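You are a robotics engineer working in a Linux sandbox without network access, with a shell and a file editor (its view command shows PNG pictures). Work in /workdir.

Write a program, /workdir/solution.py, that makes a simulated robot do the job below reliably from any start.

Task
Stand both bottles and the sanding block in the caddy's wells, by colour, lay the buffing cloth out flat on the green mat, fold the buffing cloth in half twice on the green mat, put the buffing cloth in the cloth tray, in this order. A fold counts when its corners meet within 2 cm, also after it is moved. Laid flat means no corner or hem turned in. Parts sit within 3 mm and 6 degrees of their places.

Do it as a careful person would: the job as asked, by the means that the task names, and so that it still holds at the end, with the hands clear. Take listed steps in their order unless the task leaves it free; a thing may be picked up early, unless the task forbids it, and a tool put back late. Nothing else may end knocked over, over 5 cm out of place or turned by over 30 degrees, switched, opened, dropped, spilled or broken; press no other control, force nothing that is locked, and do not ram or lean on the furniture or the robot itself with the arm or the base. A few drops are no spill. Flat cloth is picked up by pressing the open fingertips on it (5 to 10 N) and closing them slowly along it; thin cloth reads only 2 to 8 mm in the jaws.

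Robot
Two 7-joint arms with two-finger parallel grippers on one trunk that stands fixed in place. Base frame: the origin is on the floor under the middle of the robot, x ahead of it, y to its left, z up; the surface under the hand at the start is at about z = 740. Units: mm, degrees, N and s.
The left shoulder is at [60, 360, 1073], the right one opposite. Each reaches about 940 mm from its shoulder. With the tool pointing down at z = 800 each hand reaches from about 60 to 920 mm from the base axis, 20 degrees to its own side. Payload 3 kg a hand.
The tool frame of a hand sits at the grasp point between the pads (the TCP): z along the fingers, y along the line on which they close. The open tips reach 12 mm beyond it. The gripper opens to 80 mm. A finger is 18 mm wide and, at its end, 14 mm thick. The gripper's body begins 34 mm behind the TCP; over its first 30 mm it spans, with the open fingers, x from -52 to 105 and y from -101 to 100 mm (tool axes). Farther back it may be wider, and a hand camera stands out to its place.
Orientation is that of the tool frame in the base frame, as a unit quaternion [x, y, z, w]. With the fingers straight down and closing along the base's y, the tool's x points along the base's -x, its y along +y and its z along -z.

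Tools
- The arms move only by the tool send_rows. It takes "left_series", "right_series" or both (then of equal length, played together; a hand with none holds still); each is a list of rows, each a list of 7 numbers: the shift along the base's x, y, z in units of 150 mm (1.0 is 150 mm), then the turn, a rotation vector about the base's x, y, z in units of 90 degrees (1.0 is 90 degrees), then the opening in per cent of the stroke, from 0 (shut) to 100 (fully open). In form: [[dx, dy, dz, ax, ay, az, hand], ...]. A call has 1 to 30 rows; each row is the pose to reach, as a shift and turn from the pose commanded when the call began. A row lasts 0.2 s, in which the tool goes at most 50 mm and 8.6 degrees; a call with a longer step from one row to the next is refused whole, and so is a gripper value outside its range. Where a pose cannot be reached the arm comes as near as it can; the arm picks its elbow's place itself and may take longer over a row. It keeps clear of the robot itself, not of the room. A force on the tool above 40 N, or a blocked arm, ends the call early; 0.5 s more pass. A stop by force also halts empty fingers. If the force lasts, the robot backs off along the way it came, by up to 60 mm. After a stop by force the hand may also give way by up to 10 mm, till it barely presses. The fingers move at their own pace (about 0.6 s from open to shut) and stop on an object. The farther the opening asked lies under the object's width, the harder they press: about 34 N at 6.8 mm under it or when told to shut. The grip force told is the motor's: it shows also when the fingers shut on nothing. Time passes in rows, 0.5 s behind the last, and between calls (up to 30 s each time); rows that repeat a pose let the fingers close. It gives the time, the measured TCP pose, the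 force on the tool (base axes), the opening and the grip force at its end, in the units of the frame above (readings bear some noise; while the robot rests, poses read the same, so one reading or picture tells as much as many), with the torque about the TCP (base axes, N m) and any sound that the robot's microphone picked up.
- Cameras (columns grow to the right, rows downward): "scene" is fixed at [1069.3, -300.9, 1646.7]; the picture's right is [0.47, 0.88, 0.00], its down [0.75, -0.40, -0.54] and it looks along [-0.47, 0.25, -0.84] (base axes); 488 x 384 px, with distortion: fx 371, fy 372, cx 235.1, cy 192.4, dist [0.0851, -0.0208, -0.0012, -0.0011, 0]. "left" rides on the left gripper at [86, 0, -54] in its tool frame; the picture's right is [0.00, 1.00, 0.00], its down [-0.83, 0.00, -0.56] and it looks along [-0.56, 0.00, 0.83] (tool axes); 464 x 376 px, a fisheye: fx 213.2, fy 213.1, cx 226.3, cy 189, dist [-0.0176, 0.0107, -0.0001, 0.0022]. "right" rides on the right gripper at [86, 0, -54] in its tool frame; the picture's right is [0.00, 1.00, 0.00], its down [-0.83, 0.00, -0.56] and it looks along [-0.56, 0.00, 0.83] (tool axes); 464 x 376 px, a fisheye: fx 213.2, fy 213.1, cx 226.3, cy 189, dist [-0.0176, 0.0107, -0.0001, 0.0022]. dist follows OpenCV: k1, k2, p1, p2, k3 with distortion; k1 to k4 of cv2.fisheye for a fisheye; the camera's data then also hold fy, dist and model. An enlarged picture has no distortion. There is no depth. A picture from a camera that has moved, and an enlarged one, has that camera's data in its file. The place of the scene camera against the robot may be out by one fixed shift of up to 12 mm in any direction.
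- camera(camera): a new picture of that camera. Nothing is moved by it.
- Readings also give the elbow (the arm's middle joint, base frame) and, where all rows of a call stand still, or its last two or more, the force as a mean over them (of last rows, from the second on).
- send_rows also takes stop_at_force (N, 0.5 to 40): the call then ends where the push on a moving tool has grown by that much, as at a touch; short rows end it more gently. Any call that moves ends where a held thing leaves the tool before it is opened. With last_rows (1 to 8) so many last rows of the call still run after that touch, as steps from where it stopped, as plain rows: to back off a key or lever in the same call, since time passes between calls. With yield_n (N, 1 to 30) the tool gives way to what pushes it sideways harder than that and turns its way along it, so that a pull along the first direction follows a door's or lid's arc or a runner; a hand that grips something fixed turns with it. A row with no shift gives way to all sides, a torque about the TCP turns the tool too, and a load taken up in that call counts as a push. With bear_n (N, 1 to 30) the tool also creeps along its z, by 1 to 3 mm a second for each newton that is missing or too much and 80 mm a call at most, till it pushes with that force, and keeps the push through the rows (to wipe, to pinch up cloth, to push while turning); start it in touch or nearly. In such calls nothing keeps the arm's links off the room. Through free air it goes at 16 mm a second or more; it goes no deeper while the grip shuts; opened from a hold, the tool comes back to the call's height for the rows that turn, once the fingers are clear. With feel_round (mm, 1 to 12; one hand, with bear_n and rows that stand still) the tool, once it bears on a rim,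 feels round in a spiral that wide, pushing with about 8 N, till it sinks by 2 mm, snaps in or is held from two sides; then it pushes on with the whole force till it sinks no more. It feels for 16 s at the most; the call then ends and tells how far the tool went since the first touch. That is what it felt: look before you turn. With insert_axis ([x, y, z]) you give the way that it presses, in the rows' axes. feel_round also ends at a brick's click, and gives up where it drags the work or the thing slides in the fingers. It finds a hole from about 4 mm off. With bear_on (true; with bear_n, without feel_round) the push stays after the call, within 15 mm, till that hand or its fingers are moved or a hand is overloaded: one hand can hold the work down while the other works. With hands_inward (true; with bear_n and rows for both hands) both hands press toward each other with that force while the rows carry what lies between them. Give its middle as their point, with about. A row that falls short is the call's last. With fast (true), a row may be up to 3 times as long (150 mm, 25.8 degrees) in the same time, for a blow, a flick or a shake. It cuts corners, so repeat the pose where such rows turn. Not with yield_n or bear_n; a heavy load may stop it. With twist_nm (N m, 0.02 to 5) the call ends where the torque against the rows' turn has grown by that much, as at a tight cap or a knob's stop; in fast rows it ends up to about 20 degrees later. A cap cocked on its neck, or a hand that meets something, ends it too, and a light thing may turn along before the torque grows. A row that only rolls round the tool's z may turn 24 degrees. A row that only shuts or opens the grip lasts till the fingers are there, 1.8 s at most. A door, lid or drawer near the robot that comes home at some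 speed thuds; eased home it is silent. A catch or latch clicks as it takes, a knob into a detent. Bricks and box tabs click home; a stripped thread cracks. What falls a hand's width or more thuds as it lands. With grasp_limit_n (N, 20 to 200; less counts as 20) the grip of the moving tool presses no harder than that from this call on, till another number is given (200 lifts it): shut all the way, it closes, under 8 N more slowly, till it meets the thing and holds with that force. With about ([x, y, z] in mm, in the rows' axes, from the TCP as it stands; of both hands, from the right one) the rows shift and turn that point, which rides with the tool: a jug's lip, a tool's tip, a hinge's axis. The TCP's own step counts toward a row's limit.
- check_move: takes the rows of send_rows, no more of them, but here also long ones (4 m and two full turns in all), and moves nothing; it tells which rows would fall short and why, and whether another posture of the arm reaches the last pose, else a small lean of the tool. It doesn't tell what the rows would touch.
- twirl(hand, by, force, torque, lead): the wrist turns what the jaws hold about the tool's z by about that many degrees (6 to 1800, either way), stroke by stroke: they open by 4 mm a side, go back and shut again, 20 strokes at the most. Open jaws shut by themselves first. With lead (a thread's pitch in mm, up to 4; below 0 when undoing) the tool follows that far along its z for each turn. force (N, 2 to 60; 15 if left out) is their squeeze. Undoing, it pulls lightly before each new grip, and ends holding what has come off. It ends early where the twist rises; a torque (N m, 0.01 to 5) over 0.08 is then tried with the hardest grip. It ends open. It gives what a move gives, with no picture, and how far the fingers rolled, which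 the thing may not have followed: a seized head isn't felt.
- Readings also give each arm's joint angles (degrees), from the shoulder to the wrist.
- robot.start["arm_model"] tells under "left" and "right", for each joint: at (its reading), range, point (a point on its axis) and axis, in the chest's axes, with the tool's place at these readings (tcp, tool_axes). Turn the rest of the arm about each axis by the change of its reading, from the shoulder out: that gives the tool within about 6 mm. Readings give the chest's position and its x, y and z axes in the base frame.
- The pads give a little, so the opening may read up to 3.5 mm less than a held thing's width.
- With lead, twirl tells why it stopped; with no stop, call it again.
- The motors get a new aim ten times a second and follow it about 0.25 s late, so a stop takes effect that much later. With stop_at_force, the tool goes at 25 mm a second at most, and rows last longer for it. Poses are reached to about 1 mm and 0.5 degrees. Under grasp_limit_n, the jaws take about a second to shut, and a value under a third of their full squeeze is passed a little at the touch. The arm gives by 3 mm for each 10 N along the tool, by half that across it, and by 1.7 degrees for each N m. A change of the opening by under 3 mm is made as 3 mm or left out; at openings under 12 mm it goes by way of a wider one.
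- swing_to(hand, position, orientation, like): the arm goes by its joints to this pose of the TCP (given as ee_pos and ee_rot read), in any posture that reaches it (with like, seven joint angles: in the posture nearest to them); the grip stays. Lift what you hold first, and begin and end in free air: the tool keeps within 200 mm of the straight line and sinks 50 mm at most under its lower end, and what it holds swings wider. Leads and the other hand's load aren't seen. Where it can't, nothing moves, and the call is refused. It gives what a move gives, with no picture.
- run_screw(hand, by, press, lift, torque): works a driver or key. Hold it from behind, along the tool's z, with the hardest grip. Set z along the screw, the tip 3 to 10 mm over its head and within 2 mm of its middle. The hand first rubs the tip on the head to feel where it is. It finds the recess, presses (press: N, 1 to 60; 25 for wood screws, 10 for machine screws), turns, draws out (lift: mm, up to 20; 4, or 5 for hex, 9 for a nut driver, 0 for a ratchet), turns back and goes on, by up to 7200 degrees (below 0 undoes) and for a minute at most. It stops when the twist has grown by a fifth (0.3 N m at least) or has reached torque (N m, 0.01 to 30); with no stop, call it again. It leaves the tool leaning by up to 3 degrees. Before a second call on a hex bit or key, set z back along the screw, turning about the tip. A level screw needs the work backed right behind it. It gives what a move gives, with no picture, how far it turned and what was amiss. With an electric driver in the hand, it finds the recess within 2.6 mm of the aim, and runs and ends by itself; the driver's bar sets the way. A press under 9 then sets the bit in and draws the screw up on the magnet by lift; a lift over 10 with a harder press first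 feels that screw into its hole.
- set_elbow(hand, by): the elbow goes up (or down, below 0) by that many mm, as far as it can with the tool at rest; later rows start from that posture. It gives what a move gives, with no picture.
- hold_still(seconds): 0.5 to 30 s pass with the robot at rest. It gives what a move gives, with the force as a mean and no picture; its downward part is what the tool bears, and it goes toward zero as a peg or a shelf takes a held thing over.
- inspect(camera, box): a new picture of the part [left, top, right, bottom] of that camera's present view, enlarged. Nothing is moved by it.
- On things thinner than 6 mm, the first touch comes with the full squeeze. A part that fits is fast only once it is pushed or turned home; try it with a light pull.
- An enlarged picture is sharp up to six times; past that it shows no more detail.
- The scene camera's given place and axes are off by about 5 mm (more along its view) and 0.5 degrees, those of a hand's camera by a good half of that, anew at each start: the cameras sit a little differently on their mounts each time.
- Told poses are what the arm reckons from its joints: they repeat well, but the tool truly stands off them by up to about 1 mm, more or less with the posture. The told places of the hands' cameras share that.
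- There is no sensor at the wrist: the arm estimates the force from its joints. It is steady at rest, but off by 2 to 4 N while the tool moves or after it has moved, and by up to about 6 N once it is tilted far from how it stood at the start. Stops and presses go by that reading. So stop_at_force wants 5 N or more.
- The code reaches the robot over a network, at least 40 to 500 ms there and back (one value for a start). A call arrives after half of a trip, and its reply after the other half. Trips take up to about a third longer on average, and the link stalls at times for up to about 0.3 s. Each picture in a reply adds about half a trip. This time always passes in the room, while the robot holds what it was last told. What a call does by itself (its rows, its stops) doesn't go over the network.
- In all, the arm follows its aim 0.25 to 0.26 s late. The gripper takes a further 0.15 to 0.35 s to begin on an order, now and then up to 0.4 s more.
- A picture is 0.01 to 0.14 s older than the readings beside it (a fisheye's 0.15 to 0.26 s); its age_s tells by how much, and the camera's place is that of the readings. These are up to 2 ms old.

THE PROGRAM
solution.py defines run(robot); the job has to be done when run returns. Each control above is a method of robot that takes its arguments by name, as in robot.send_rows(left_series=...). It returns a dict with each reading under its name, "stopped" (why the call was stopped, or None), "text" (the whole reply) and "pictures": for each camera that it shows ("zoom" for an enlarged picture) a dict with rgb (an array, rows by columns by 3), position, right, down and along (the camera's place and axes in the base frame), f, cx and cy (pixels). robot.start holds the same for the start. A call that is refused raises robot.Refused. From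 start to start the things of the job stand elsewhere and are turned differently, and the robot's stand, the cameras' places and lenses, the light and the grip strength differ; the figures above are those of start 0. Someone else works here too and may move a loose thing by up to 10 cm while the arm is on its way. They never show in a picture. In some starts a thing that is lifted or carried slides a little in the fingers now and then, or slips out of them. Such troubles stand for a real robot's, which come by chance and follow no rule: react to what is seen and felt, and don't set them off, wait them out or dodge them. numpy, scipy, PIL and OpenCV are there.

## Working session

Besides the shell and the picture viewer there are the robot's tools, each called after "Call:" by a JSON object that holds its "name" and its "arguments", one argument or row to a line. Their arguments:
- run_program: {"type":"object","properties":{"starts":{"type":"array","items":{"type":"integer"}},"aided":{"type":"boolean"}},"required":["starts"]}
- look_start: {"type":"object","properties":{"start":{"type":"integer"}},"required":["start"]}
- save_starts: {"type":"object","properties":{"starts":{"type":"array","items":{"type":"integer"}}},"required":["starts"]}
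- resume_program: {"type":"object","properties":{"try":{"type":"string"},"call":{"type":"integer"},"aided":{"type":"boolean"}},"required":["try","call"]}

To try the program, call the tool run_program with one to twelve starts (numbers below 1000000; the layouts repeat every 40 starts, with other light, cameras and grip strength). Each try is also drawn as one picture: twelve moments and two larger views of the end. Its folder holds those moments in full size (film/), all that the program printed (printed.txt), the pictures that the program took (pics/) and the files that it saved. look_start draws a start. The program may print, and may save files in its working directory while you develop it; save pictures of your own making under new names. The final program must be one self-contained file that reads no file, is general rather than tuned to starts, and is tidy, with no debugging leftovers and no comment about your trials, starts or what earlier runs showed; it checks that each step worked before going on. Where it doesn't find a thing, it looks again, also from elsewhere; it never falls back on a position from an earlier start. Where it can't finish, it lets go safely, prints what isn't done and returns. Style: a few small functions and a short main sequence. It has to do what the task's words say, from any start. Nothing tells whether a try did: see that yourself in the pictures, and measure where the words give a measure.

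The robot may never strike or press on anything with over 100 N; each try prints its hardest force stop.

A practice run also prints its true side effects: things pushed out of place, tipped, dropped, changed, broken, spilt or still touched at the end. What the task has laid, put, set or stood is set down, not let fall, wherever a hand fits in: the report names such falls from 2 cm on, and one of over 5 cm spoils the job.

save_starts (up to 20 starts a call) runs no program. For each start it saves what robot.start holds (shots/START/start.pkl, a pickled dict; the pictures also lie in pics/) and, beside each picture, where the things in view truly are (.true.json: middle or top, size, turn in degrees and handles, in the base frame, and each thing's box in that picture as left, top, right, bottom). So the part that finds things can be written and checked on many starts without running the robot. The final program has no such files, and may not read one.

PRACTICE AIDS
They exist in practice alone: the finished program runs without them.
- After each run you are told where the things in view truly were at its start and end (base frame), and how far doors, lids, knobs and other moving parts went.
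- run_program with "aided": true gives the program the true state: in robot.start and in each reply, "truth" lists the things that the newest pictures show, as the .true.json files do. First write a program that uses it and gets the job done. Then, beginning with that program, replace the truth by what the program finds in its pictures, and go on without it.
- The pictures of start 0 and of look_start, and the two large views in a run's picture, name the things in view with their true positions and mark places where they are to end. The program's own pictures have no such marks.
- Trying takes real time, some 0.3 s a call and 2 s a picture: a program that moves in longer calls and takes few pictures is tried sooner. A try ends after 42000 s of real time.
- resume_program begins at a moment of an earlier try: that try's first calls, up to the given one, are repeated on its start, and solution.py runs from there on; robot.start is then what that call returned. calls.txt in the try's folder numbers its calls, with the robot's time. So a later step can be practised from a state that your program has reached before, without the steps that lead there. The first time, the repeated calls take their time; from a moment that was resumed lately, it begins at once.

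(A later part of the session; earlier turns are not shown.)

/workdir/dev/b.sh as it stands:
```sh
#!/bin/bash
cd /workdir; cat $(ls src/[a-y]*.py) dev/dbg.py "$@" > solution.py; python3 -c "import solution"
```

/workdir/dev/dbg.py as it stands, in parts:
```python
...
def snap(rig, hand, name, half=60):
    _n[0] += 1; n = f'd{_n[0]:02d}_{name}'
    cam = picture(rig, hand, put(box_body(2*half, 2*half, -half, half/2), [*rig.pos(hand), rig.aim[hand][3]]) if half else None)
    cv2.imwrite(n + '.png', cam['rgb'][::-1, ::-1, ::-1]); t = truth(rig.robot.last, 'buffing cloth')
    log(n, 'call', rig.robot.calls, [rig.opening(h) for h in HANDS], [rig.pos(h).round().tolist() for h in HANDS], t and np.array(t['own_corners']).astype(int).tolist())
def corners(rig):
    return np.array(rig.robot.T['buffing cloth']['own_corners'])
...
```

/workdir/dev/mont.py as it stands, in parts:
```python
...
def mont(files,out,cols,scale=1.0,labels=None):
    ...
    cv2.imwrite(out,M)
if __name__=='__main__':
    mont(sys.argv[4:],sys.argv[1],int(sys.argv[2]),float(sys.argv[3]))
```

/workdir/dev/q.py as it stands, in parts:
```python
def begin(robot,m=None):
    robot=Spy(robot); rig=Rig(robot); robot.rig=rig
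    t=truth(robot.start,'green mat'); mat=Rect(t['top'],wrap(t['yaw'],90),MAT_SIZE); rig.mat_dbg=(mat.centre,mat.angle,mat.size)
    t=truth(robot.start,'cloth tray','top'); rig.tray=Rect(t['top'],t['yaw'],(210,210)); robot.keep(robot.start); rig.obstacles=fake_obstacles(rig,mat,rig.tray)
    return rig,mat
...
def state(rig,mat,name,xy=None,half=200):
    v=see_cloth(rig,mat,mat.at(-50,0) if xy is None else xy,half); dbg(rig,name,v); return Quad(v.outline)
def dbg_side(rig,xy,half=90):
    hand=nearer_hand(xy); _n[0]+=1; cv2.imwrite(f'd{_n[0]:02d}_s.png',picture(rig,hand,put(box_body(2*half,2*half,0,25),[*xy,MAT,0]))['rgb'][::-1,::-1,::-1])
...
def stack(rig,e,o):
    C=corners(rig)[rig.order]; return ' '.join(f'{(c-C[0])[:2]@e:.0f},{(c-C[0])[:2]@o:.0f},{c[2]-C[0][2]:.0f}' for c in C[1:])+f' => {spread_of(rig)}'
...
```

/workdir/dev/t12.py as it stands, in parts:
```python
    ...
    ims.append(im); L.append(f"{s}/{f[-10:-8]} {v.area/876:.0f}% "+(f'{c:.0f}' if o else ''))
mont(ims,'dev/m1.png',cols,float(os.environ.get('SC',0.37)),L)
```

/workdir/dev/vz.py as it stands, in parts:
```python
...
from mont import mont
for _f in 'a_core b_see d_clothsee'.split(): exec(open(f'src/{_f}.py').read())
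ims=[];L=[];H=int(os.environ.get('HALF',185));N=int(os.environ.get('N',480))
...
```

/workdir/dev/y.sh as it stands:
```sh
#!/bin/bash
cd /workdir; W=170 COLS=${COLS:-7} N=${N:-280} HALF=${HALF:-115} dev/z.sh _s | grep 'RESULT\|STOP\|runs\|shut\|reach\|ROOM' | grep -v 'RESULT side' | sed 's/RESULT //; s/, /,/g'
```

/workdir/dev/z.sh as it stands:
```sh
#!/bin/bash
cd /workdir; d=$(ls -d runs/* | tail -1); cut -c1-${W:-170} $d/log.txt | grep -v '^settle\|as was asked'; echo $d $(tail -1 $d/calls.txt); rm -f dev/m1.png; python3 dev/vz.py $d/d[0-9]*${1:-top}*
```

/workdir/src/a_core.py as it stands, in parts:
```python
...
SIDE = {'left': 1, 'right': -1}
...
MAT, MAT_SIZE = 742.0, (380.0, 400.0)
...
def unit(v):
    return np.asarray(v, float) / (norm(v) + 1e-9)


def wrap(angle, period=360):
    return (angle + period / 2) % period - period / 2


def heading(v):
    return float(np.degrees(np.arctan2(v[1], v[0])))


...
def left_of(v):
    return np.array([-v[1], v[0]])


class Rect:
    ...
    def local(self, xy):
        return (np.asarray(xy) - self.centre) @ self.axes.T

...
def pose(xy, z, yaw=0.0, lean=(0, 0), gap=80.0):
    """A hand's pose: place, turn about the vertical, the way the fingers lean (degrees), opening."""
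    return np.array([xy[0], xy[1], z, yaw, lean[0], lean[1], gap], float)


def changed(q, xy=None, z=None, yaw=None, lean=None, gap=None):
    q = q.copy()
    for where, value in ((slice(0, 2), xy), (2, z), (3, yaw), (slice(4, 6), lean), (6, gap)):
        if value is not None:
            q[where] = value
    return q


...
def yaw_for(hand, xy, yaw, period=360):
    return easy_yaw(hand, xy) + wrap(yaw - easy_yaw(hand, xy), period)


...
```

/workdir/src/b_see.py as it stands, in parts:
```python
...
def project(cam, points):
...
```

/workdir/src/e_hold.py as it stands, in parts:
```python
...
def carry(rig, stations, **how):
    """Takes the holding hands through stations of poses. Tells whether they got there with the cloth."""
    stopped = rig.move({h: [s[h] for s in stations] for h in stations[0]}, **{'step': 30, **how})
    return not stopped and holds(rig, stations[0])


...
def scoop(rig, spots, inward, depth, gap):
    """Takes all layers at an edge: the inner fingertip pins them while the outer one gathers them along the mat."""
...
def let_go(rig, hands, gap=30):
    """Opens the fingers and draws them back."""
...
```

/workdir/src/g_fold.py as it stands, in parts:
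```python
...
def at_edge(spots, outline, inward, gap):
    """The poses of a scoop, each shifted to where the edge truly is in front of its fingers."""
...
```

Call:
{"name": "run_program", "arguments": {
  "starts": [1,2,3,4,6,8,10,11,12,14,16,17],
  "aided": true
}}

```text
start 1: the program ran to its end; ended at 1455 s after 569 calls; force stops 0; side effects: none; picture: runs/111_start1/film.png
truly, at the start (base frame, mm): polish bottle middle [469.0, 362.0, 790.0], turned 165.0 degrees; sealant bottle middle [713.0, 391.0, 786.0], turned 54.0 degrees; sanding block middle [623.0, 385.0, 763.0], turned 14.0 degrees; buffing cloth middle [671.0, 64.0, 763.0], its own corners [[608.0, 93.0, 746.0], [598.0, 2.0, 760.0], [724.0, 95.0, 743.0], [688.0, 166.0, 743.0]], 23% lying open; green mat top [676.0, 40.0, 742.0], turned -90.0 degrees; cloth tray top [654.0, -304.0, 744.0], turned -99.0 degrees; blue test lead middle [590.0, 681.0, 742.0]; cloth tray middle [654.0, -304.0, 752.0], turned -99.0 degrees; red test lead middle [590.0, 581.0, 742.0]
truly, at the end (base frame, mm): polish bottle middle [469.0, 362.0, 790.0], turned 165.0 degrees; sealant bottle middle [713.0, 391.0, 786.0], turned 54.0 degrees; sanding block middle [623.0, 385.0, 763.0], turned 14.0 degrees; buffing cloth middle [646.0, -310.0, 750.0], its own corners [[571.0, -256.0, 757.0], [576.0, -248.0, 747.0], [578.0, -237.0, 748.0], [599.0, -225.0, 745.0]], 26% lying open; green mat top [676.0, 40.0, 742.0], turned -90.0 degrees; cloth tray top [654.0, -304.0, 744.0], turned -99.0 degrees; cloth tray middle [654.0, -304.0, 752.0], turned -99.0 degrees

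start 2: the program ran to its end; ended at 1365 s after 519 calls; force stops 3, the hardest at 64 N; side effects: none; picture: runs/111_start2/film.png
truly, at the start (base frame, mm): polish bottle middle [721.0, -370.0, 790.0], turned 135.0 degrees; sealant bottle middle [567.0, -362.0, 786.0], turned -12.0 degrees; sanding block middle [612.0, -292.0, 763.0], turned 175.0 degrees; buffing cloth middle [644.0, 59.0, 766.0], its own corners [[698.0, 51.0, 743.0], [709.0, 137.0, 757.0], [622.0, 4.0, 762.0], [640.0, -50.0, 743.0]], 21% lying open; green mat top [634.0, 75.0, 742.0], turned 92.0 degrees; cloth tray top [601.0, 428.0, 744.0], turned 91.0 degrees; right lamp cluster middle [525.0, -514.0, 804.0], turned 92.0 degrees; red plug middle [621.0, -441.0, 746.0], turned 92.0 degrees; cloth tray middle [601.0, 428.0, 752.0], turned 91.0 degrees; polishing caddy middle [711.0, -193.0, 754.0], turned -178.0 degrees; red plug middle [622.0, -491.0, 746.0], turned 92.0 degrees; blue plug middle [623.0, -541.0, 746.0], turned 92.0 degrees; red test lead middle [740.0, -463.0, 742.0]
truly, at the end (base frame, mm): polish bottle middle [721.0, -370.0, 790.0], turned 135.0 degrees; sealant bottle middle [567.0, -362.0, 786.0], turned -12.0 degrees; sanding block middle [612.0, -292.0, 763.0], turned 175.0 degrees; buffing cloth middle [607.0, 422.0, 749.0], its own corners [[550.0, 337.0, 746.0], [558.0, 339.0, 745.0], [549.0, 353.0, 754.0], [555.0, 338.0, 748.0]], 26% lying open; green mat top [634.0, 75.0, 742.0], turned 92.0 degrees; cloth tray top [601.0, 428.0, 744.0], turned 91.0 degrees; cloth tray middle [601.0, 428.0, 752.0], turned 91.0 degrees; right lamp cluster middle [525.0, -514.0, 804.0], turned 92.0 degrees; wiring chart middle [367.0, -723.0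, 930.0], turned 92.0 degrees

start 3: the program ran to its end; ended at 1870 s after 750 calls; force stops 5, the hardest at 62 N; side effects: none; picture: runs/111_start3/film.png
truly, at the start (base frame, mm): polish bottle middle [803.0, -377.0, 790.0], turned 156.0 degrees; sealant bottle middle [525.0, -371.0, 786.0], turned -92.0 degrees; sanding block middle [627.0, -382.0, 763.0], turned -106.0 degrees; buffing cloth middle [662.0, -13.0, 762.0], its own corners [[716.0, -37.0, 743.0], [752.0, 25.0, 758.0], [599.0, -42.0, 743.0], [603.0, -103.0, 747.0]], 23% lying open; green mat top [650.0, -18.0, 742.0], turned 93.0 degrees; cloth tray top [747.0, 351.0, 744.0], turned 92.0 degrees; wiring chart middle [407.0, -824.0, 930.0], turned 93.0 degrees; right lamp cluster middle [559.0, -609.0, 804.0], turned 93.0 degrees; breakout box middle [562.0, -815.0, 786.0], turned 93.0 degrees; cloth tray middle [747.0, 351.0, 752.0], turned 92.0 degrees
truly, at the end (base frame, mm): polish bottle middle [803.0, -377.0, 790.0], turned 156.0 degrees; sealant bottle middle [525.0, -371.0, 786.0], turned -92.0 degrees; sanding block middle [627.0, -382.0, 763.0], turned -106.0 degrees; buffing cloth middle [745.0, 343.0, 749.0], its own corners [[673.0, 270.0, 759.0], [678.0, 273.0, 752.0], [676.0, 274.0, 752.0], [682.0, 290.0, 763.0]], 26% lying open; green mat top [650.0, -18.0, 742.0], turned 93.0 degrees; cloth tray top [747.0, 353.0, 744.0], turned 92.0 degrees; cloth tray middle [747.0, 353.0, 752.0], turned 92.0 degrees; right lamp cluster middle [559.0, -609.0, 804.0], turned 93.0 degrees

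start 4: the program ran to its end; ended at 1709 s after 691 calls; force stops 0; side effects: none; picture: runs/111_start4/film.png
truly, at the start (base frame, mm): polish bottle middle [500.0, 271.0, 790.0], turned -180.0 degrees; sealant bottle middle [717.0, 332.0, 786.0], turned 171.0 degrees; sanding block middle [834.0, 325.0, 763.0], turned 152.0 degrees; buffing cloth middle [665.0, 28.0, 765.0], its own corners [[630.0, 94.0, 743.0], [582.0, 19.0, 763.0], [744.0, 19.0, 743.0], [751.0, 83.0, 754.0]], 23% lying open; green mat top [695.0, -17.0, 742.0], turned -94.0 degrees; cloth tray top [596.0, -376.0, 744.0], turned -103.0 degrees; polishing caddy middle [645.0, 258.0, 754.0], turned -4.0 degrees; cloth tray middle [596.0, -376.0, 752.0], turned -103.0 degrees; red test lead middle [644.0, 529.0, 742.0]; red plug middle [760.0, 495.0, 746.0], turned -94.0 degrees
truly, at the end (base frame, mm): polish bottle middle [500.0, 271.0, 790.0], turned -180.0 degrees; sealant bottle middle [717.0, 332.0, 786.0], turned 171.0 degrees; sanding block middle [834.0, 325.0, 763.0], turned 152.0 degrees; buffing cloth middle [591.0, -370.0, 750.0], its own corners [[519.0, -278.0, 759.0], [542.0, -298.0, 763.0], [553.0, -297.0, 745.0], [557.0, -296.0, 746.0]], 27% lying open; green mat top [695.0, -17.0, 742.0], turned -94.0 degrees; cloth tray top [596.0, -376.0, 744.0], turned -103.0 degrees; cloth tray middle [596.0, -376.0, 752.0], turned -103.0 degrees

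start 6: the program ran to its end; ended at 1137 s after 444 calls; force stops 2, the hardest at 46 N; side effects: none; picture: runs/111_start6/film.png
truly, at the start (base frame, mm): polish bottle middle [523.0, 111.0, 790.0], turned 143.0 degrees; sealant bottle middle [874.0, 12.0, 786.0], turned 113.0 degrees; sanding block middle [604.0, 213.0, 763.0], turned -174.0 degrees; buffing cloth middle [796.0, -281.0, 759.0], its own corners [[747.0, -244.0, 743.0], [695.0, -300.0, 768.0], [840.0, -295.0, 743.0], [838.0, -186.0, 743.0]], 27% lying open; green mat top [748.0, -235.0, 742.0], turned -104.0 degrees; cloth tray top [692.0, -598.0, 744.0], turned -119.0 degrees; polishing caddy middle [744.0, 44.0, 754.0], turned -14.0 degrees; red test lead middle [787.0, 311.0, 742.0]; red plug middle [897.0, 259.0, 746.0], turned -104.0 degrees
truly, at the end (base frame, mm): polish bottle middle [523.0, 111.0, 790.0], turned 143.0 degrees; sealant bottle middle [874.0, 12.0, 786.0], turned 113.0 degrees; sanding block middle [604.0, 213.0, 763.0], turned -174.0 degrees; buffing cloth middle [716.0, -262.0, 752.0], its own corners [[701.0, -346.0, 773.0], [778.0, -252.0, 770.0], [730.0, -66.0, 743.0], [551.0, -292.0, 743.0]], 61% lying open; green mat top [748.0, -235.0, 742.0], turned -104.0 degrees; cloth tray top [692.0, -598.0, 744.0], turned -119.0 degrees; cloth tray middle [692.0, -598.0, 752.0], turned -119.0 degrees; polishing caddy middle [744.0, 44.0, 754.0], turned -14.0 degrees

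start 8: the program ran to its end; ended at 1665 s after 665 calls; force stops 0; side effects: none; picture: runs/111_start8/film.png
truly, at the start (base frame, mm): polish bottle middle [382.0, 305.0, 790.0], turned 10.0 degrees; sealant bottle middle [747.0, 486.0, 786.0], turned 31.0 degrees; sanding block middle [571.0, 453.0, 763.0], turned -23.0 degrees; buffing cloth middle [795.0, 211.0, 761.0], its own corners [[737.0, 230.0, 743.0], [708.0, 159.0, 754.0], [852.0, 227.0, 746.0], [837.0, 322.0, 754.0]], 24% lying open; green mat top [728.0, 127.0, 742.0], turned -80.0 degrees; cloth tray top [667.0, -244.0, 744.0], turned -74.0 degrees; polishing caddy middle [614.0, 381.0, 754.0], turned 10.0 degrees; red test lead middle [548.0, 644.0, 742.0]; red plug middle [670.0, 639.0, 746.0], turned -80.0 degrees
truly, at the end (base frame, mm): polish bottle middle [382.0, 305.0, 790.0], turned 10.0 degrees; sealant bottle middle [747.0, 486.0, 786.0], turned 31.0 degrees; sanding block middle [571.0, 453.0, 763.0], turned -23.0 degrees; buffing cloth middle [660.0, -235.0, 749.0], its own corners [[569.0, -206.0, 759.0], [591.0, -176.0, 745.0], [595.0, -175.0, 746.0], [607.0, -170.0, 766.0]], 29% lying open; green mat top [728.0, 127.0, 742.0], turned -80.0 degrees; cloth tray top [667.0, -244.0, 744.0], turned -74.0 degrees; cloth tray middle [667.0, -244.0, 752.0], turned -74.0 degrees

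start 10: the program ran to its end; ended at 2247 s after 887 calls; force stops 4, the hardest at 61 N; side effects: none; picture: runs/111_start10/film.png
truly, at the start (base frame, mm): polish bottle middle [723.0, -358.0, 790.0], turned -23.0 degrees; sealant bottle middle [512.0, -224.0, 786.0], turned -68.0 degrees; sanding block middle [518.0, -330.0, 763.0], turned 68.0 degrees; buffing cloth middle [532.0, 72.0, 763.0], its own corners [[583.0, 62.0, 743.0], [606.0, 138.0, 762.0], [506.0, 39.0, 754.0], [528.0, -27.0, 746.0]], 21% lying open; green mat top [627.0, 96.0, 742.0], turned 87.0 degrees; cloth tray top [695.0, 418.0, 744.0], turned 85.0 degrees; polishing caddy middle [680.0, -178.0, 754.0], turned 177.0 degrees; red plug middle [568.0, -417.0, 746.0], turned 87.0 degrees; right lamp cluster middle [466.0, -481.0, 804.0], turned 87.0 degrees; red plug middle [565.0, -467.0, 746.0], turned 87.0 degrees; red test lead middle [685.0, -449.0, 742.0]; blue plug middle [562.0, -517.0, 746.0], turned 87.0 degrees; cloth tray middle [695.0, 418.0, 752.0], turned 85.0 degrees; blue test lead middle [679.0, -549.0, 742.0]; blue plug middle [559.0, -566.0, 746.0], turned 87.0 degrees; green plug middle [556.0, -616.0, 746.0], turned 87.0 degrees
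truly, at the end (base frame, mm): polish bottle middle [723.0, -358.0, 790.0], turned -23.0 degrees; sealant bottle middle [512.0, -224.0, 786.0], turned -68.0 degrees; sanding block middle [518.0, -330.0, 763.0], turned 68.0 degrees; buffing cloth middle [686.0, 412.0, 749.0], its own corners [[604.0, 362.0, 762.0], [612.0, 357.0, 745.0], [636.0, 353.0, 748.0], [614.0, 351.0, 759.0]], 26% lying open; green mat top [627.0, 96.0, 742.0], turned 87.0 degrees; cloth tray top [695.0, 418.0, 744.0], turned 85.0 degrees; cloth tray middle [695.0, 418.0, 752.0], turned 85.0 degrees; right lamp cluster middle [466.0, -481.0, 804.0], turned 87.0 degrees; wiring chart middle [290.0, -675.0, 930.0], turned 87.0 degrees

start 11: the program ran to its end; ended at 1805 s after 720 calls; force stops 3, the hardest at 53 N; side effects: none; picture: runs/111_start11/film.png
truly, at the start (base frame, mm): polish bottle middle [938.0, -283.0, 790.0], turned -44.0 degrees; sealant bottle middle [469.0, -95.0, 786.0], turned 95.0 degrees; sanding block middle [856.0, -231.0, 763.0], turned -79.0 degrees; buffing cloth middle [661.0, 138.0, 764.0], its own corners [[701.0, 85.0, 743.0], [754.0, 136.0, 759.0], [579.0, 119.0, 743.0], [617.0, 55.0, 746.0]], 23% lying open; green mat top [698.0, 151.0, 742.0], turned 88.0 degrees; cloth tray top [759.0, 524.0, 744.0], turned 113.0 degrees; wiring chart middle [382.0, -629.0, 930.0], turned 88.0 degrees; breakout box middle [537.0, -635.0, 786.0], turned 88.0 degrees; left lamp cluster middle [539.0, -840.0, 804.0], turned 88.0 degrees; green plug middle [646.0, -563.0, 746.0], turned 88.0 degrees; right lamp cluster middle [552.0, -430.0, 804.0], turned 88.0 degrees; blue plug middle [648.0, -513.0, 746.0], turned 88.0 degrees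; blue plug middle [649.0, -463.0, 746.0], turned 88.0 degrees; cloth tray middle [759.0, 524.0, 752.0], turned 113.0 degrees; red plug middle [651.0, -413.0, 746.0], turned 88.0 degrees
truly, at the end (base frame, mm): polish bottle middle [938.0, -283.0, 790.0], turned -44.0 degrees; sealant bottle middle [469.0, -95.0, 786.0], turned 95.0 degrees; sanding block middle [856.0, -231.0, 763.0], turned -79.0 degrees; buffing cloth middle [694.0, 184.0, 755.0], its own corners [[814.0, 334.0, 769.0], [642.0, 192.0, 748.0], [575.0, 46.0, 760.0], [703.0, 146.0, 743.0]], 35% lying open; green mat top [698.0, 151.0, 742.0], turned 88.0 degrees; cloth tray top [760.0, 523.0, 744.0], turned 113.0 degrees; cloth tray middle [760.0, 523.0, 752.0], turned 113.0 degrees; wiring chart middle [382.0, -629.0, 930.0], turned 88.0 degrees; right lamp cluster middle [552.0, -430.0, 804.0], turned 88.0 degrees; polishing caddy middle [759.0, -122.0, 754.0], turned 178.0 degrees

start 12: the program ran to its end; ended at 2023 s after 829 calls; force stops 2, the hardest at 56 N; side effects: none; picture: runs/111_start12/film.png
truly, at the start (base frame, mm): polish bottle middle [434.0, 390.0, 790.0], turned -80.0 degrees; sealant bottle middle [597.0, 360.0, 786.0], turned -23.0 degrees; sanding block middle [666.0, 415.0, 763.0], turned 30.0 degrees; buffing cloth middle [685.0, 35.0, 764.0], its own corners [[624.0, 109.0, 743.0], [599.0, 32.0, 760.0], [769.0, 46.0, 743.0], [734.0, 107.0, 764.0]], 22% lying open; green mat top [680.0, 2.0, 742.0], turned -88.0 degrees; cloth tray top [650.0, -344.0, 744.0], turned -91.0 degrees; cloth tray middle [650.0, -344.0, 752.0], turned -91.0 degrees; polishing caddy middle [600.0, 270.0, 754.0], turned 2.0 degrees; red test lead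 middle [570.0, 539.0, 742.0]
truly, at the end (base frame, mm): polish bottle middle [434.0, 390.0, 790.0], turned -80.0 degrees; sealant bottle middle [597.0, 360.0, 786.0], turned -23.0 degrees; sanding block middle [666.0, 415.0, 763.0], turned 30.0 degrees; buffing cloth middle [640.0, -332.0, 749.0], its own corners [[564.0, -273.0, 769.0], [568.0, -266.0, 745.0], [564.0, -268.0, 745.0], [579.0, -280.0, 765.0]], 26% lying open; green mat top [680.0, 2.0, 742.0], turned -88.0 degrees; cloth tray top [650.0, -344.0, 744.0], turned -91.0 degrees; cloth tray middle [650.0, -344.0, 752.0], turned -91.0 degrees

start 14: the program ran to its end; ended at 1526 s after 644 calls; force stops 1, the hardest at 42 N; side effects: none; picture: runs/111_start14/film.png
truly, at the start (base frame, mm): polish bottle middle [871.0, -199.0, 790.0], turned -47.0 degrees; sealant bottle middle [648.0, -206.0, 786.0], turned 137.0 degrees; sanding block middle [717.0, -303.0, 763.0], turned -109.0 degrees; buffing cloth middle [632.0, 199.0, 761.0], its own corners [[674.0, 166.0, 743.0], [711.0, 243.0, 762.0], [582.0, 173.0, 743.0], [610.0, 106.0, 743.0]], 22% lying open; green mat top [709.0, 166.0, 742.0], turned 81.0 degrees; cloth tray top [820.0, 501.0, 744.0], turned 94.0 degrees; red plug middle [605.0, -339.0, 746.0], turned 81.0 degrees; right lamp cluster middle [498.0, -394.0, 804.0], turned 81.0 degrees; red plug middle [598.0, -388.0, 746.0], turned 81.0 degrees; red test lead middle [719.0, -382.0, 742.0]; polishing caddy middle [738.0, -111.0, 754.0], turned 171.0 degrees; blue plug middle [590.0, -438.0, 746.0], turned 81.0 degrees; blue test lead middle [704.0, -481.0, 742.0]; blue plug middle [583.0, -487.0, 746.0], turned 81.0 degrees; green plug middle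 [575.0, -537.0, 746.0], turned 81.0 degrees; breakout box middle [458.0, -595.0, 786.0], turned 81.0 degrees
truly, at the end (base frame, mm): polish bottle middle [871.0, -199.0, 790.0], turned -47.0 degrees; sealant bottle middle [648.0, -206.0, 786.0], turned 137.0 degrees; sanding block middle [717.0, -303.0, 763.0], turned -109.0 degrees; buffing cloth middle [818.0, 499.0, 751.0], its own corners [[746.0, 447.0, 750.0], [768.0, 401.0, 745.0], [781.0, 413.0, 757.0], [756.0, 450.0, 749.0]], 28% lying open; green mat top [709.0, 166.0, 742.0], turned 81.0 degrees; cloth tray top [825.0, 499.0, 744.0], turned 95.0 degrees; cloth tray middle [825.0, 499.0, 752.0], turned 95.0 degrees; wiring chart middle [305.0, -572.0, 930.0], turned 81.0 degrees; right lamp cluster middle [498.0, -394.0, 804.0], turned 81.0 degrees; polishing caddy middle [738.0, -111.0, 754.0], turned 171.0 degrees; breakout box middle [458.0, -595.0, 786.0], turned 81.0 degrees

start 16: the program ran to its end; ended at 1888 s after 674 calls; force stops 0; side effects: none; picture: runs/111_start16/film.png
truly, at the start (base frame, mm): polish bottle middle [577.0, 442.0, 790.0], turned 43.0 degrees; sealant bottle middle [776.0, 553.0, 786.0], turned -138.0 degrees; sanding block middle [706.0, 540.0, 763.0], turned -161.0 degrees; buffing cloth middle [726.0, 51.0, 761.0], its own corners [[687.0, 90.0, 743.0], [637.0, 21.0, 757.0], [748.0, 90.0, 748.0], [761.0, 142.0, 745.0]], 20% lying open; green mat top [739.0, 107.0, 742.0], turned -79.0 degrees; cloth tray top [715.0, -262.0, 744.0], turned -65.0 degrees; blue test lead middle [530.0, 719.0, 742.0]; red test lead middle [549.0, 621.0, 742.0]
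truly, at the end (base frame, mm): polish bottle middle [577.0, 442.0, 790.0], turned 43.0 degrees; sealant bottle middle [776.0, 553.0, 786.0], turned -138.0 degrees; sanding block middle [706.0, 540.0, 763.0], turned -161.0 degrees; buffing cloth middle [700.0, -258.0, 750.0], its own corners [[614.0, -256.0, 756.0], [607.0, -229.0, 745.0], [603.0, -224.0, 745.0], [605.0, -221.0, 756.0]], 26% lying open; green mat top [739.0, 107.0, 742.0], turned -79.0 degrees; cloth tray top [715.0, -262.0, 744.0], turned -65.0 degrees; cloth tray middle [715.0, -262.0, 752.0], turned -65.0 degrees

start 17: the program ran to its end; ended at 1960 s after 801 calls; force stops 3, the hardest at 56 N; side effects: none; picture: runs/111_start17/film.png
truly, at the start (base frame, mm): polish bottle middle [415.0, 230.0, 790.0], turned 165.0 degrees; sealant bottle middle [756.0, 223.0, 786.0], turned -2.0 degrees; sanding block middle [703.0, 303.0, 763.0], turned -20.0 degrees; buffing cloth middle [708.0, -158.0, 763.0], its own corners [[641.0, -127.0, 743.0], [624.0, -213.0, 756.0], [750.0, -129.0, 743.0], [723.0, -56.0, 744.0]], 23% lying open; green mat top [688.0, -132.0, 742.0], turned -95.0 degrees; cloth tray top [635.0, -473.0, 744.0], turned -107.0 degrees; cloth tray middle [635.0, -473.0, 752.0], turned -107.0 degrees; polishing caddy middle [640.0, 143.0, 754.0], turned -5.0 degrees; red test lead middle [641.0, 414.0, 742.0]; red plug middle [757.0, 379.0, 746.0], turned -95.0 degrees; red plug middle [761.0, 429.0, 746.0], turned -95.0 degrees; blue test lead middle [648.0, 513.0, 742.0]; right lamp cluster middle [860.0, 441.0, 804.0], turned -95.0 degrees
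truly, at the end (base frame, mm): polish bottle middle [415.0, 230.0, 790.0], turned 165.0 degrees; sealant bottle middle [756.0, 223.0, 786.0], turned -2.0 degrees; sanding block middle [703.0, 303.0, 763.0], turned -20.0 degrees; buffing cloth middle [682.0, -136.0, 745.0], its own corners [[806.0, -288.0, 763.0], [831.0, -24.0, 743.0], [553.0, 25.0, 743.0], [531.0, -260.0, 743.0]], 95% lying open; green mat top [688.0, -132.0, 742.0], turned -95.0 degrees; polishing caddy middle [640.0, 143.0, 754.0], turned -5.0 degrees; cloth tray middle [636.0, -472.0, 752.0], turned -107.0 degrees
```

```bash
cd /workdir; for s in 1 2 3 4 6 8 10 11 12 14 16 17; do echo "== $s"; grep -h '^RESULT\|^  ->' runs/111_start$s/log.txt | sed 's/^  -> \(.\)\(.\).*/\1\2/; s/RESULT //; s/\. /,/g; s/\.\]/]/g; s/call /@/' | awk '{ if (length($0)==2) printf "%s ", $0; else if ($1=="flat"||$1=="strip"||$1=="released") printf "%s | ", $0; else print }'; done
```

```text
== 1
ti ti sl sl SQ flat [293,293] 14 9 0.96 757.0 @133 | strip B 7,-6,-1 A -9,11,6 [150,301] 7 5 @173 | released 7,-9,-1 -16,-0,38 -18,-13,33 => (25, 46) | square 7,-7,0 10,3,1 -6,4,4 => (17, 17) [154,156] 7 5 @209
tray   1,-5,1 2,-1,3 -13,-4,6 => (16, 16) [147,147] 3 3 at [ 7,-7] @227
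real 1013
ti ti ti ti sl sl ti ti ti sl SQ tu flat [293,295] 6 6 0.93 758.0 @466 | strip B 5,12,4 A 20,13,11 [146,299] 8 6 @512 | released 4,9,7 -19,10,33 -37,-1,22 => (42, 45) | square 7,8,2 -2,11,5 -9,9,14 => (16, 20) [155,156] 10 7 @550
tray   -15,19,3 -27,19,2 -35,22,12 => (42, 43) [153,154] 17 12 at [-6,-4] @567
real 2510
== 2
ti sl sl SQ flat [289,296] 7 8 0.96 757.0 @141 | strip B 10,-4,0 A 14,17,2 [150,303] 12 8 @179 | released 7,-4,1 15,3,13 -3,-12,16 => (23, 23) | square 7,-4,0 17,1,10 8,-7,17 => (17, 20) [153,157] 5 3 @218
tray   2,-3,0 4,-6,6 -7,-18,11 => (19, 22) [142,149] 9 7 at [ 0,-3] @235
real 1034
ti ti ti ti sl SQ tu ti sl SQ flat [287,293] 10 7 0.94 757.0 @418 | strip B 1,8,9 A 13,4,11 [148,301] 10 8 @461 | released 4,7,4 12,2,0 5,-9,11 => (16, 17) | square 4,7,1 8,4,0 1,-3,8 => (11, 13) [154,157] 9 6 @500
tray   2,8,1 1,3,3 -14,9,9 => (17, 19) [147,150] 6 5 at [11,-4] @517
real 2425
== 3
ti ti sl SQ flat [289,295] 14 10 0.97 756.0 @144 | strip B 11,-12,-1 A 11,2,5 [145,303] 15 11 @183 | released 9,-5,0 27,-23,14 24,-19,18 => (35, 38) | square 9,-4,0 30,-23,5 27,-11,10 => (37, 38) [148,163] 8 6 @227
tray   3,-3,1 28,-29,16 12,-34,15 => (40, 43) [143,156] 18 17 at [ -3,-14] @243
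real 1073
ti sl sl sl SQ flat [292,295] 11 7 0.98 753.0 @375 | strip B -11,-10,-4 A 13,26,-1 [142,300] 11 10 @419 | released -11,-9,-4 -1,8,14 -26,-33,6 => (48, 48) | square -17,-6,1 -0,11,11 -14,-19,15 => (33, 33) [154,155] 12 9 @456
tray   -17,-6,-5 -18,16,5 -31,-14,13 => (35, 37) [151,153] 16 12 at [-2,-8] @472
real 2098
ti ti ti ti sl sl SQ flat [292,295] 9 6 0.96 757.0 @651 | strip B -4,1,0 A 8,12,0 [148,300] 12 8 @694 | released -1,-6,-1 1,8,7 -7,-13,11 => (22, 23) | square -2,-6,1 4,6,7 -4,-4,12 => (14, 16) [151,153] 9 6 @732
tray   1,-2,0 4,3,7 -16,-7,11 => (22, 22) [147,149] 7 5 at [-3,-5] @748
real 3220
== 4
ti sl SQ flat [286,294] 6 6 0.95 757.0 @88 | strip B -10,19,-3 A 1,-3,1 [145,299] 5 4 @128 | released -8,15,0 -22,20,41 -28,-10,29 => (32, 51) | square -9,15,0 16,15,16 0,5,7 => (25, 30) [155,159] 18 14 @163
tray   4,15,2 4,28,9 -13,9,8 => (28, 29) [152,160] 9 6 at [  4,-10] @182
real 825
ti ti ti sl ti sl sl SQ flat [290,292] 12 14 0.93 765.0 @357 | strip B -17,5,19 A 9,-12,18 [148,297] 4 4 @394 | released -11,4,16 -31,-15,30 -34,-3,25 => (35, 46) | square -3,4,11 -0,-7,12 -11,-1,15 => (13, 19) [150,151] 4 2 @430
tray   -8,4,14 -5,-7,15 -16,2,15 => (16, 22) [148,149] 5 4 at [0,0] @449
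real 2021
ti ti ti sl ti sl SQ flat [288,292] 10 8 0.93 757.0 @594 | strip B 3,-11,6 A 11,18,-1 [142,303] 11 9 @633 | released 4,-10,4 -33,-1,26 -27,-22,15 => (38, 44) | square 4,-3,0 -0,46,10 -4,19,17 => (49, 50) [157,158] 16 13 @673
tray   2,-4,1 11,37,14 -3,10,18 => (42, 44) [154,154] 17 12 at [ -7,-11] @689
real 3083
== 6
ti ti sl SQ tu SQ flat [292,295] 7 6 0.96 760.0 @187 | fold 1 not made
real 951
sl SQ flat [284,288] 12 8 0.91 765.0 @274 | fold 1 not made
real 1337
sl SQ tu SQ flat [285,290] 12 10 0.93 760.0 @418 | fold 1 not made
real 1982
== 8
ti sl SQ flat [289,290] 6 8 0.96 756.0 @91 | strip B 9,-5,0 A 23,20,0 [146,303] 13 12 @127 | released 12,-9,0 -5,3,34 -59,-29,14 => (74, 76) | square 12,-8,0 19,6,2 -60,-34,6 => (88, 89) [154,162] 11 9 @165
tray   2,-4,1 3,4,6 -77,-26,10 => (86, 86) [149,150] 7 4 at [  2,-10] @182
real 802
ti ti sl ti ti ti ti ti ti ti ti ti ti sl sl ti ti ti ti ti the cloth does not lie flat
real 2269
ti sl sl SQ flat [282,290] 12 8 0.91 765.0 @568 | strip B 5,4,2 A 13,-22,4 [147,300] 7 5 @610 | released 1,-3,2 -22,-13,34 -34,4,32 => (36, 47) | square 3,-4,1 18,-13,8 -1,15,30 => (34, 41) [157,165] 19 15 @646
tray   -0,-4,1 1,-17,21 -23,29,14 => (52, 53) [159,164] 23 18 at [  2,-19] @663
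real 3118
== 10
ti ti ti ti ti ti ti ti ti ti ti ti ti ti ti ti ti sl SQ flat [290,293] 9 8 0.96 753.0 @307 | strip B -0,-5,1 A 13,9,3 [144,300] 7 6 @346 | released 0,-5,1 -14,7,29 -38,-15,17 => (41, 45) | square 3,-4,0 -2,9,8 -24,-8,17 => (28, 32) [153,154] 7 6 @385
tray   -1,-5,2 -6,5,10 -27,-6,15 => (27, 31) [149,149] 6 4 at [ 3,-7] @402
real 1977
ti ti ti ti ti ti ti ti sl sl SQ tu SQ sl SQ flat [291,292] 12 9 0.95 757.0 @783 | strip B 5,-18,5 A 20,-24,1 [148,298] 8 6 @826 | released 5,-27,2 -27,-19,15 -34,-4,26 => (45, 51) | square 5,-29,1 15,-6,10 12,2,16 => (31, 35) [151,158] 8 7 @866
tray   2,-24,3 6,-2,14 -4,8,17 => (33, 36) [149,154] 16 11 at [-4,-7] @885
real 3775
== 11
ti sl SQ flat [290,294] 7 11 0.96 756.0 @93 | strip B 5,-5,0 A 16,17,-6 [150,302] 10 8 @133 | released 3,-4,1 13,5,8 8,-13,9 => (19, 19) | square 3,-4,0 14,6,3 3,-1,7 => (15, 15) [156,156] 13 11 @175
tray   -5,-2,1 -6,3,5 -25,5,7 => (25, 26) [145,148] 7 6 at [-1,-3] @192
real 860
ti ti ti ti sl sl SQ flat [285,294] 8 9 0.95 757.0 @362 | strip B -3,-3,5 A 18,14,-3 [148,300] 8 8 @398 | released 2,-9,6 1,10,9 -6,-9,17 => (21, 22) | square 1,-8,4 2,11,8 -4,-4,8 => (19, 19) [151,158] 16 12 @437
tray   1,-8,6 -1,2,10 -20,-15,13 => (25, 28) [150,151] 10 7 at [ 2,-9] @455
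real 2055
ti ti ti sl sl ti ti ti ti ti ti ti ti ti ti ti ti ti ti ti the cloth does not lie flat
real 3316
== 12
ti ti sl SQ sl SQ tu flat [296,296] 10 9 0.97 757.0 @243 | strip B 5,-7,10 A 6,20,-12 [149,304] 18 12 @281 | released 9,-6,1 -8,-2,24 -18,-30,23 => (36, 42) | square 9,-5,-1 2,1,8 -5,-14,8 => (16, 18) [151,155] 9 5 @320
tray   -1,-3,5 -20,3,11 -32,-8,9 => (33, 34) [148,154] 8 6 at [-1,-9] @336
real 1354
ti ti ti ti ti ti ti ti ti sl sl sl ti ti ti sl sl SQ tu flat [293,295] 13 12 0.96 756.0 @728 | strip B 2,-6,0 A 10,16,0 [148,301] 12 9 @768 | released 2,-6,0 -30,2,21 -25,-19,20 => (32, 39) | square 4,-5,0 11,-2,22 9,-13,18 => (16, 25) [151,156] 5 4 @809
tray   2,-4,0 -5,0,24 -12,-15,20 => (19, 28) [148,150] 6 5 at [ -6,-13] @827
real 3344
== 14
ti ti sl SQ flat [288,293] 8 6 0.94 766.0 @106 | strip B -7,-1,2 A 18,30,0 [142,297] 9 8 @146 | released -21,12,0 9,10,16 0,-24,17 => (41, 44) | square -17,9,0 11,13,14 5,-14,8 => (33, 34) [156,156] 7 7 @183
tray   -19,9,0 -1,12,14 -22,-6,12 => (27, 27) [149,159] 15 13 at [-4,-4] @200
real 930
ti ti sl SQ flat [286,288] 13 9 0.92 761.0 @304 | strip B -8,22,1 A 23,15,-2 [140,289] 9 7 @341 | released -10,24,4 -25,18,36 -26,13,23 => (30, 47) | square -10,28,3 8,22,27 14,14,17 => (29, 35) [151,152] 9 7 @377
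tray   -31,14,7 -11,-1,25 -8,-9,15 => (34, 35) [143,146] 8 7 at [ 5,-9] @396
real 1816
ti ti ti ti sl SQ flat [288,294] 10 8 0.94 759.0 @550 | strip B 10,3,4 A 16,14,3 [145,297] 12 9 @587 | released 7,9,0 -17,-2,35 -29,-6,17 => (40, 44) | square 8,10,2 46,-20,-3 50,-27,9 => (57, 58) [148,174] 20 14 @623
tray   2,10,1 50,-8,-4 39,-22,8 => (51, 51) [146,172] 18 11 at [  9,-10] @642
real 2939
== 16
ti ti sl SQ flat [291,294] 7 7 0.97 756.0 @98 | strip B 8,14,-2 A 9,8,0 [149,298] 4 4 @142 | strip B 8,14,-2 A 9,8,0 [149,299] 4 4 @155 | fold 2 not made
real 712
sl SQ flat [291,292] 8 8 0.97 756.0 @221 | strip B 12,-3,0 A 24,4,2 [148,302] 18 12 @262 | released 13,-2,0 -20,-26,20 -15,-31,38 => (40, 55) | square 17,-3,0 16,-23,15 15,-21,10 => (28, 31) [157,161] 20 15 @300
tray   14,-2,0 -3,-19,17 -2,-16,10 => (25, 30) [154,156] 14 11 at [ 2,-8] @321
real 1484
ti ti ti ti ti sl sl sl ti ti ti sl sl SQ flat [287,293] 8 7 0.95 757.0 @583 | strip B 11,-1,0 A 20,21,12 [150,302] 15 11 @619 | released 8,0,0 -14,-5,48 -18,-25,33 => (37, 53) | square 8,3,0 21,-3,5 5,-21,10 => (24, 26) [152,157] 13 11 @655
tray   6,2,0 8,-2,11 -27,5,11 => (36, 36) [149,155] 18 14 at [ -8,-12] @672
real 3265
== 17
ti ti ti sl SQ flat [295,295] 6 4 0.98 751.0 @110 | strip B 1,9,7 A 18,8,-2 [150,296] 9 6 @146 | released 1,10,2 -34,8,37 -34,-2,22 => (37, 51) | square 4,9,0 7,11,4 4,2,9 => (13, 14) [155,158] 10 9 @182
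tray   2,10,0 -7,16,6 -26,18,9 => (32, 33) [152,154] 12 8 at [ -1,-11] @199
real 917
ti ti sl sl SQ ti sl SQ flat [291,292] 7 7 0.96 758.0 @342 | strip B 2,-3,6 A 13,6,9 [149,299] 6 6 @380 | released 4,-4,5 -38,-6,33 -38,-6,20 => (42, 51) | square 4,-4,2 11,4,2 -2,9,9 => (14, 16) [156,157] 12 10 @416
tray   -5,-3,2 -1,7,2 -23,21,11 => (31, 33) [148,156] 16 10 at [ 6,-9] @434
real 2009
ti ti ti ti ti ti ti ti ti ti ti ti ti ti sl SQ tu SQ sl SQ the cloth does not lie flat
real 3499
```

```bash
cd /workdir; cat dev/mont.py; cat > dev/cs.py <<'E'
import sys,pickle,glob,os;sys.path.insert(0,'dev')
from mont import mont
for _f in 'a_core b_see d_clothsee'.split(): exec(open(f'src/{_f}.py').read())
log=lambda *a:0
def load(kind,runs='*'):
    for f in sorted(glob.glob(f'runs/{runs}/c[0-9]*_{kind}.pkl')):
        d=pickle.load(open(f,'rb')); d['name']=f[5:8]+'/'+f.split('start')[1].split('_')[0].replace('/c','.'); d['file']=f; yield d
if __name__=='__main__':
    D=list(load(sys.argv[1],sys.argv[2]))[int(sys.argv[3]):int(sys.argv[4])]; ims=[]; N=int(os.environ.get('N',270))
    for d in D:
        cam=d['cam']; C=d['C'][d['order']]; im=cam['rgb'][:,:,::-1].copy(); c=project(cam,[[*(d['c']+22*d['inward']),748]])[0]
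        s=cam['f']/320*48; M=np.array([[-1,0,c[0]+s],[0,-1,c[1]+s*0.75]])*N/(2*s); im=cv2.warpAffine(im,M,(N,N*3//4),flags=cv2.INTER_AREA)
        for i,p in enumerate(project(cam,C)):
            cv2.circle(im,tuple((M@[*p,1]).astype(int).tolist()),2,[(255,0,0),(255,255,0),(255,0,255),(0,0,0)][i],-1)
        ims.append(im)
    print(cam['rgb'].shape,cam['f']); mont(ims,'dev/m1.png',int(os.environ.get('COLS',7)),1,[d['name'][4:] for d in D])
E
python3 dev/cs.py square '111*' 0 28
```

```text
import sys,cv2,numpy as np
def mont(files,out,cols,scale=1.0,labels=None):
    ims=[]
    for i,f in enumerate(files):
        im=cv2.imread(f) if isinstance(f,str) else f
        if scale!=1: im=cv2.resize(im,None,fx=scale,fy=scale,interpolation=cv2.INTER_CUBIC if scale>1 else cv2.INTER_AREA)
        else: im=im.copy()
        l=labels[i] if labels else (f[-28:] if isinstance(f,str) else str(i))
        cv2.putText(im,l,(3,14),0,0.45,(0,0,0),3);cv2.putText(im,l,(3,14),0,0.45,(255,255,255),1)
        ims.append(im)
    h=max(i.shape[0] for i in ims);w=max(i.shape[1] for i in ims)
    rows=(len(ims)+cols-1)//cols
    M=np.zeros((rows*h,cols*w,3),np.uint8)
    for i,im in enumerate(ims):
        M[(i//cols)*h:(i//cols)*h+im.shape[0],(i%cols)*w:(i%cols)*w+im.shape[1]]=im
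    cv2.imwrite(out,M)
if __name__=='__main__':
    mont(sys.argv[4:],sys.argv[1],int(sys.argv[2]),float(sys.argv[3]))
(464, 464, 3) 752.5
```

View /workdir/dev/m1.png

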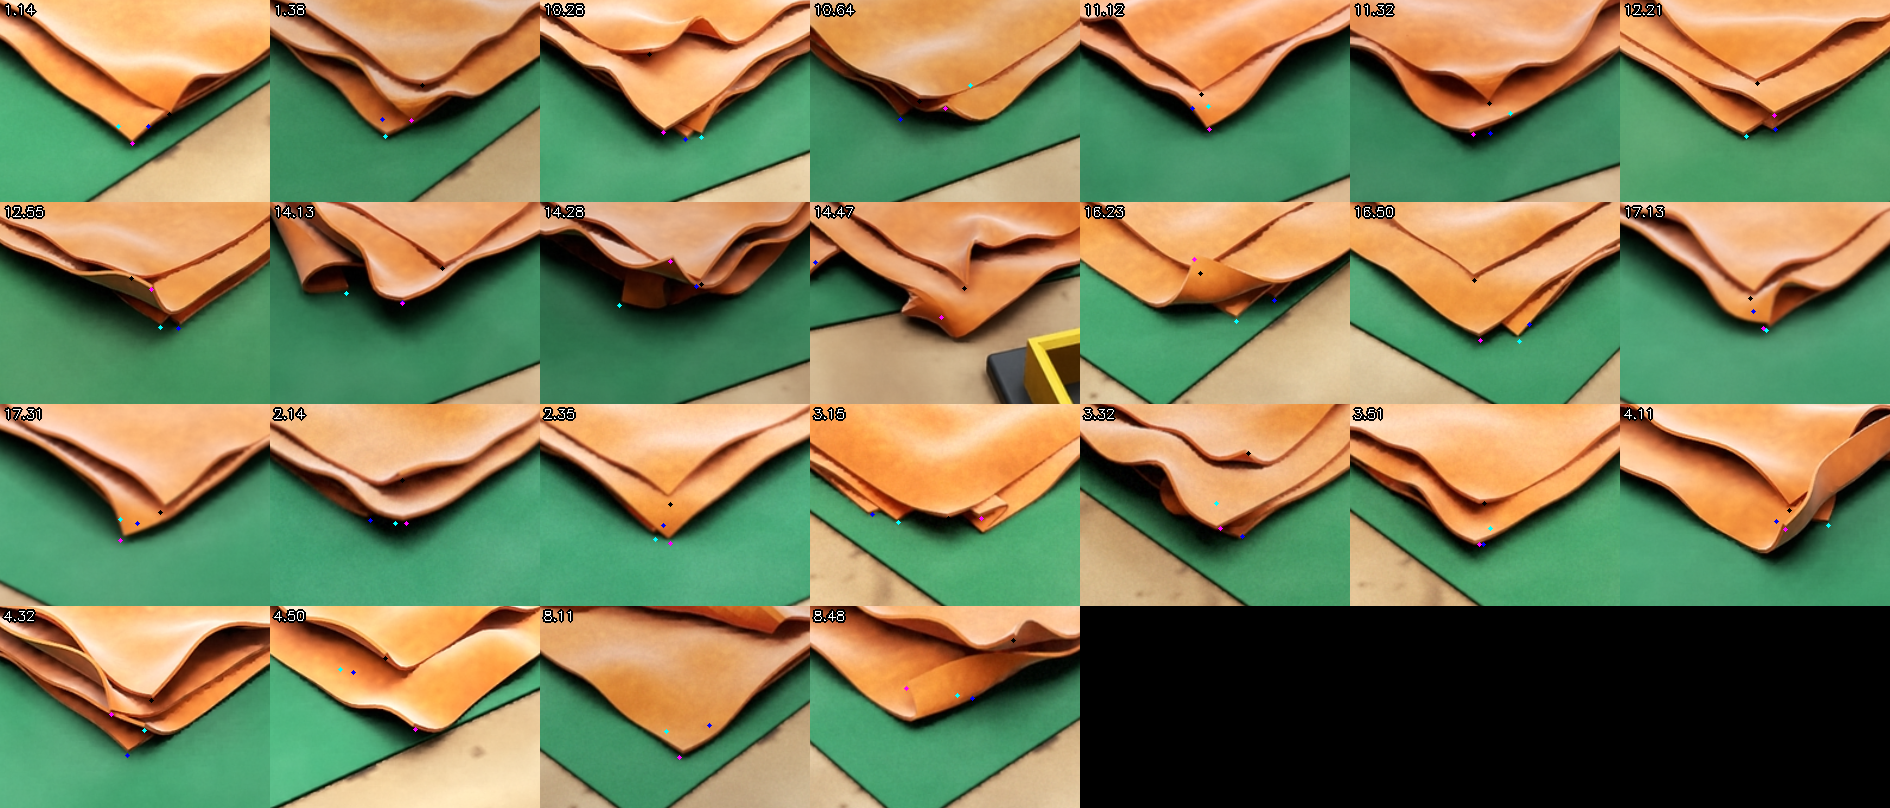

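```bash
cd /workdir; cat > dev/k9.py <<'E'
def stow2(rig,mat,off,gap,stations,step=15):
    tray=rig.tray; hand='left' if mat.local(tray.centre)[1]>0 else 'right'; rig.order=ORDER
    square=state(rig,mat,'top',corners(rig)[:,:2].mean(0)+[70,70*SIDE[hand]],140); middle=max(square.middles,key=lambda m:m[1]*SIDE[hand])
    lead,into=unit(middle-square.centre),SIDE[hand]*tray.axes[1]; O=lambda l:left_of(l)*SIDE[hand]; middle=middle+off*O(lead)
    spots=at_edge({hand:pose(middle,MAT+17,yaw_for(hand,middle,heading(lead)+90,180),gap=0)},square.outline,-lead,gap); q=spots[hand]
    log('RESULT before',stack(rig,-lead,O(lead))); scoop(rig,spots,-lead,3.1,gap); snap(rig,hand,'s',100); log('RESULT held',stack(rig,-lead,O(lead)))
    inside=changed(q,yaw=q[3]+wrap(heading(into)-heading(lead)))
    for k,(run,z) in enumerate(stations):
        p=changed(inside,xy=tray.centre+run*into+off*O(into),z=z) if k else changed(q,xy=q[:2]+run*lead,z=z); l=into if k else lead
        carry(rig,[{hand:p}],step=step,hold=1); snap(rig,hand,'s',130); log('RESULT',run,z,stack(rig,-l,O(l)))
    let_go(rig,[hand]); dbg_side(rig,tray.centre,100); log('RESULT after',stack(rig,-into,O(into)))
ORDER=[0,1,2,3]
E
cat > dev/k7.py <<'E'
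def run(robot):
    rig,mat=begin(robot); stow2(rig,mat,0,44,((-20,840),(-110,840),(-10,840),(30,805),(52,764)))
E
dev/b.sh dev/q.py dev/k9.py dev/k7.py
```

```text
(no output)
```

Call:
{"name": "resume_program", "arguments": {
  "try": "109_start0",
  "call": 165,
  "aided": true
}}

```text
start 0: the program ran to its end; ended at 409 s after 27 calls; force stops 0; side effects: none; picture: runs/112_start0/film.png
truly, at the start (base frame, mm): polish bottle middle [852.0, -316.0, 790.0], turned -155.0 degrees; sealant bottle middle [525.0, -319.0, 786.0], turned 58.0 degrees; sanding block middle [676.0, -437.0, 763.0], turned -91.0 degrees; buffing cloth middle [568.0, 45.0, 763.0], its own corners [[608.0, -19.0, 743.0], [663.0, 52.0, 767.0], [519.0, 28.0, 743.0], [504.0, -41.0, 753.0]], 22% lying open; green mat top [609.0, -15.0, 742.0], turned 90.0 degrees; cloth tray top [691.0, 353.0, 744.0], turned 73.0 degrees; polishing caddy middle [680.0, -285.0, 754.0], turned -180.0 degrees; red plug middle [583.0, -530.0, 746.0], turned 90.0 degrees; right lamp cluster middle [485.0, -601.0, 804.0], turned 90.0 degrees; red plug middle [583.0, -580.0, 746.0], turned 90.0 degrees; red test lead middle [702.0, -555.0, 742.0]; cloth tray middle [691.0, 353.0, 752.0], turned 73.0 degrees; blue plug middle [583.0, -630.0, 746.0], turned 90.0 degrees; blue plug middle [583.0, -680.0, 746.0], turned 90.0 degrees
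truly, at the end (base frame, mm): polish bottle middle [852.0, -316.0, 790.0], turned -155.0 degrees; sealant bottle middle [525.0, -319.0, 786.0], turned 58.0 degrees; sanding block middle [676.0, -437.0, 763.0], turned -91.0 degrees; buffing cloth middle [691.0, 349.0, 749.0], its own corners [[601.0, 294.0, 745.0], [607.0, 294.0, 747.0], [617.0, 283.0, 759.0], [622.0, 310.0, 754.0]], 26% lying open; green mat top [609.0, -15.0, 742.0], turned 90.0 degrees; cloth tray top [691.0, 353.0, 744.0], turned 73.0 degrees; cloth tray middle [691.0, 353.0, 752.0], turned 73.0 degrees; right lamp cluster middle [485.0, -601.0, 804.0], turned 90.0 degrees
```

```bash
cd /workdir; COLS=7 N=270 dev/y.sh; cp dev/m1.png dev/m2.png; cat > dev/k7.py <<'E'
def run(robot):
    rig,mat=begin(robot); stow2(rig,mat,28,44,((10,815),(-110,815),(10,815),(35,795),(52,764)))
E
dev/b.sh dev/q.py dev/k9.py dev/k7.py
```

```text
before -3,-5,2 11,-17,8 -7,-7,9 => (20,21)
  STOP call 12 stopped in row 11 (left hand): the held thing left the tool; the commanded pose is now the measured one
  shut [3.6] call 13
held -2,-5,2 10,-17,10 -17,-14,9 => (27,27)
-20 840 -1,-6,2 11,-19,10 -17,-18,8 => (28,28)
-110 840 -1,-5,2 10,-19,12 -18,-18,8 => (28,28)
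-10 840 -1,-5,2 10,-19,12 -19,-16,8 => (29,29)
30 805 -1,-5,2 9,-19,13 -20,-18,9 => (29,29)
52 764 -2,-6,2 5,-18,15 -23,-17,9 => (29,30)
after -2,-6,2 6,-19,14 -21,-15,9 => (27,28)
runs/112_start0 192 409.3 s inspect
```

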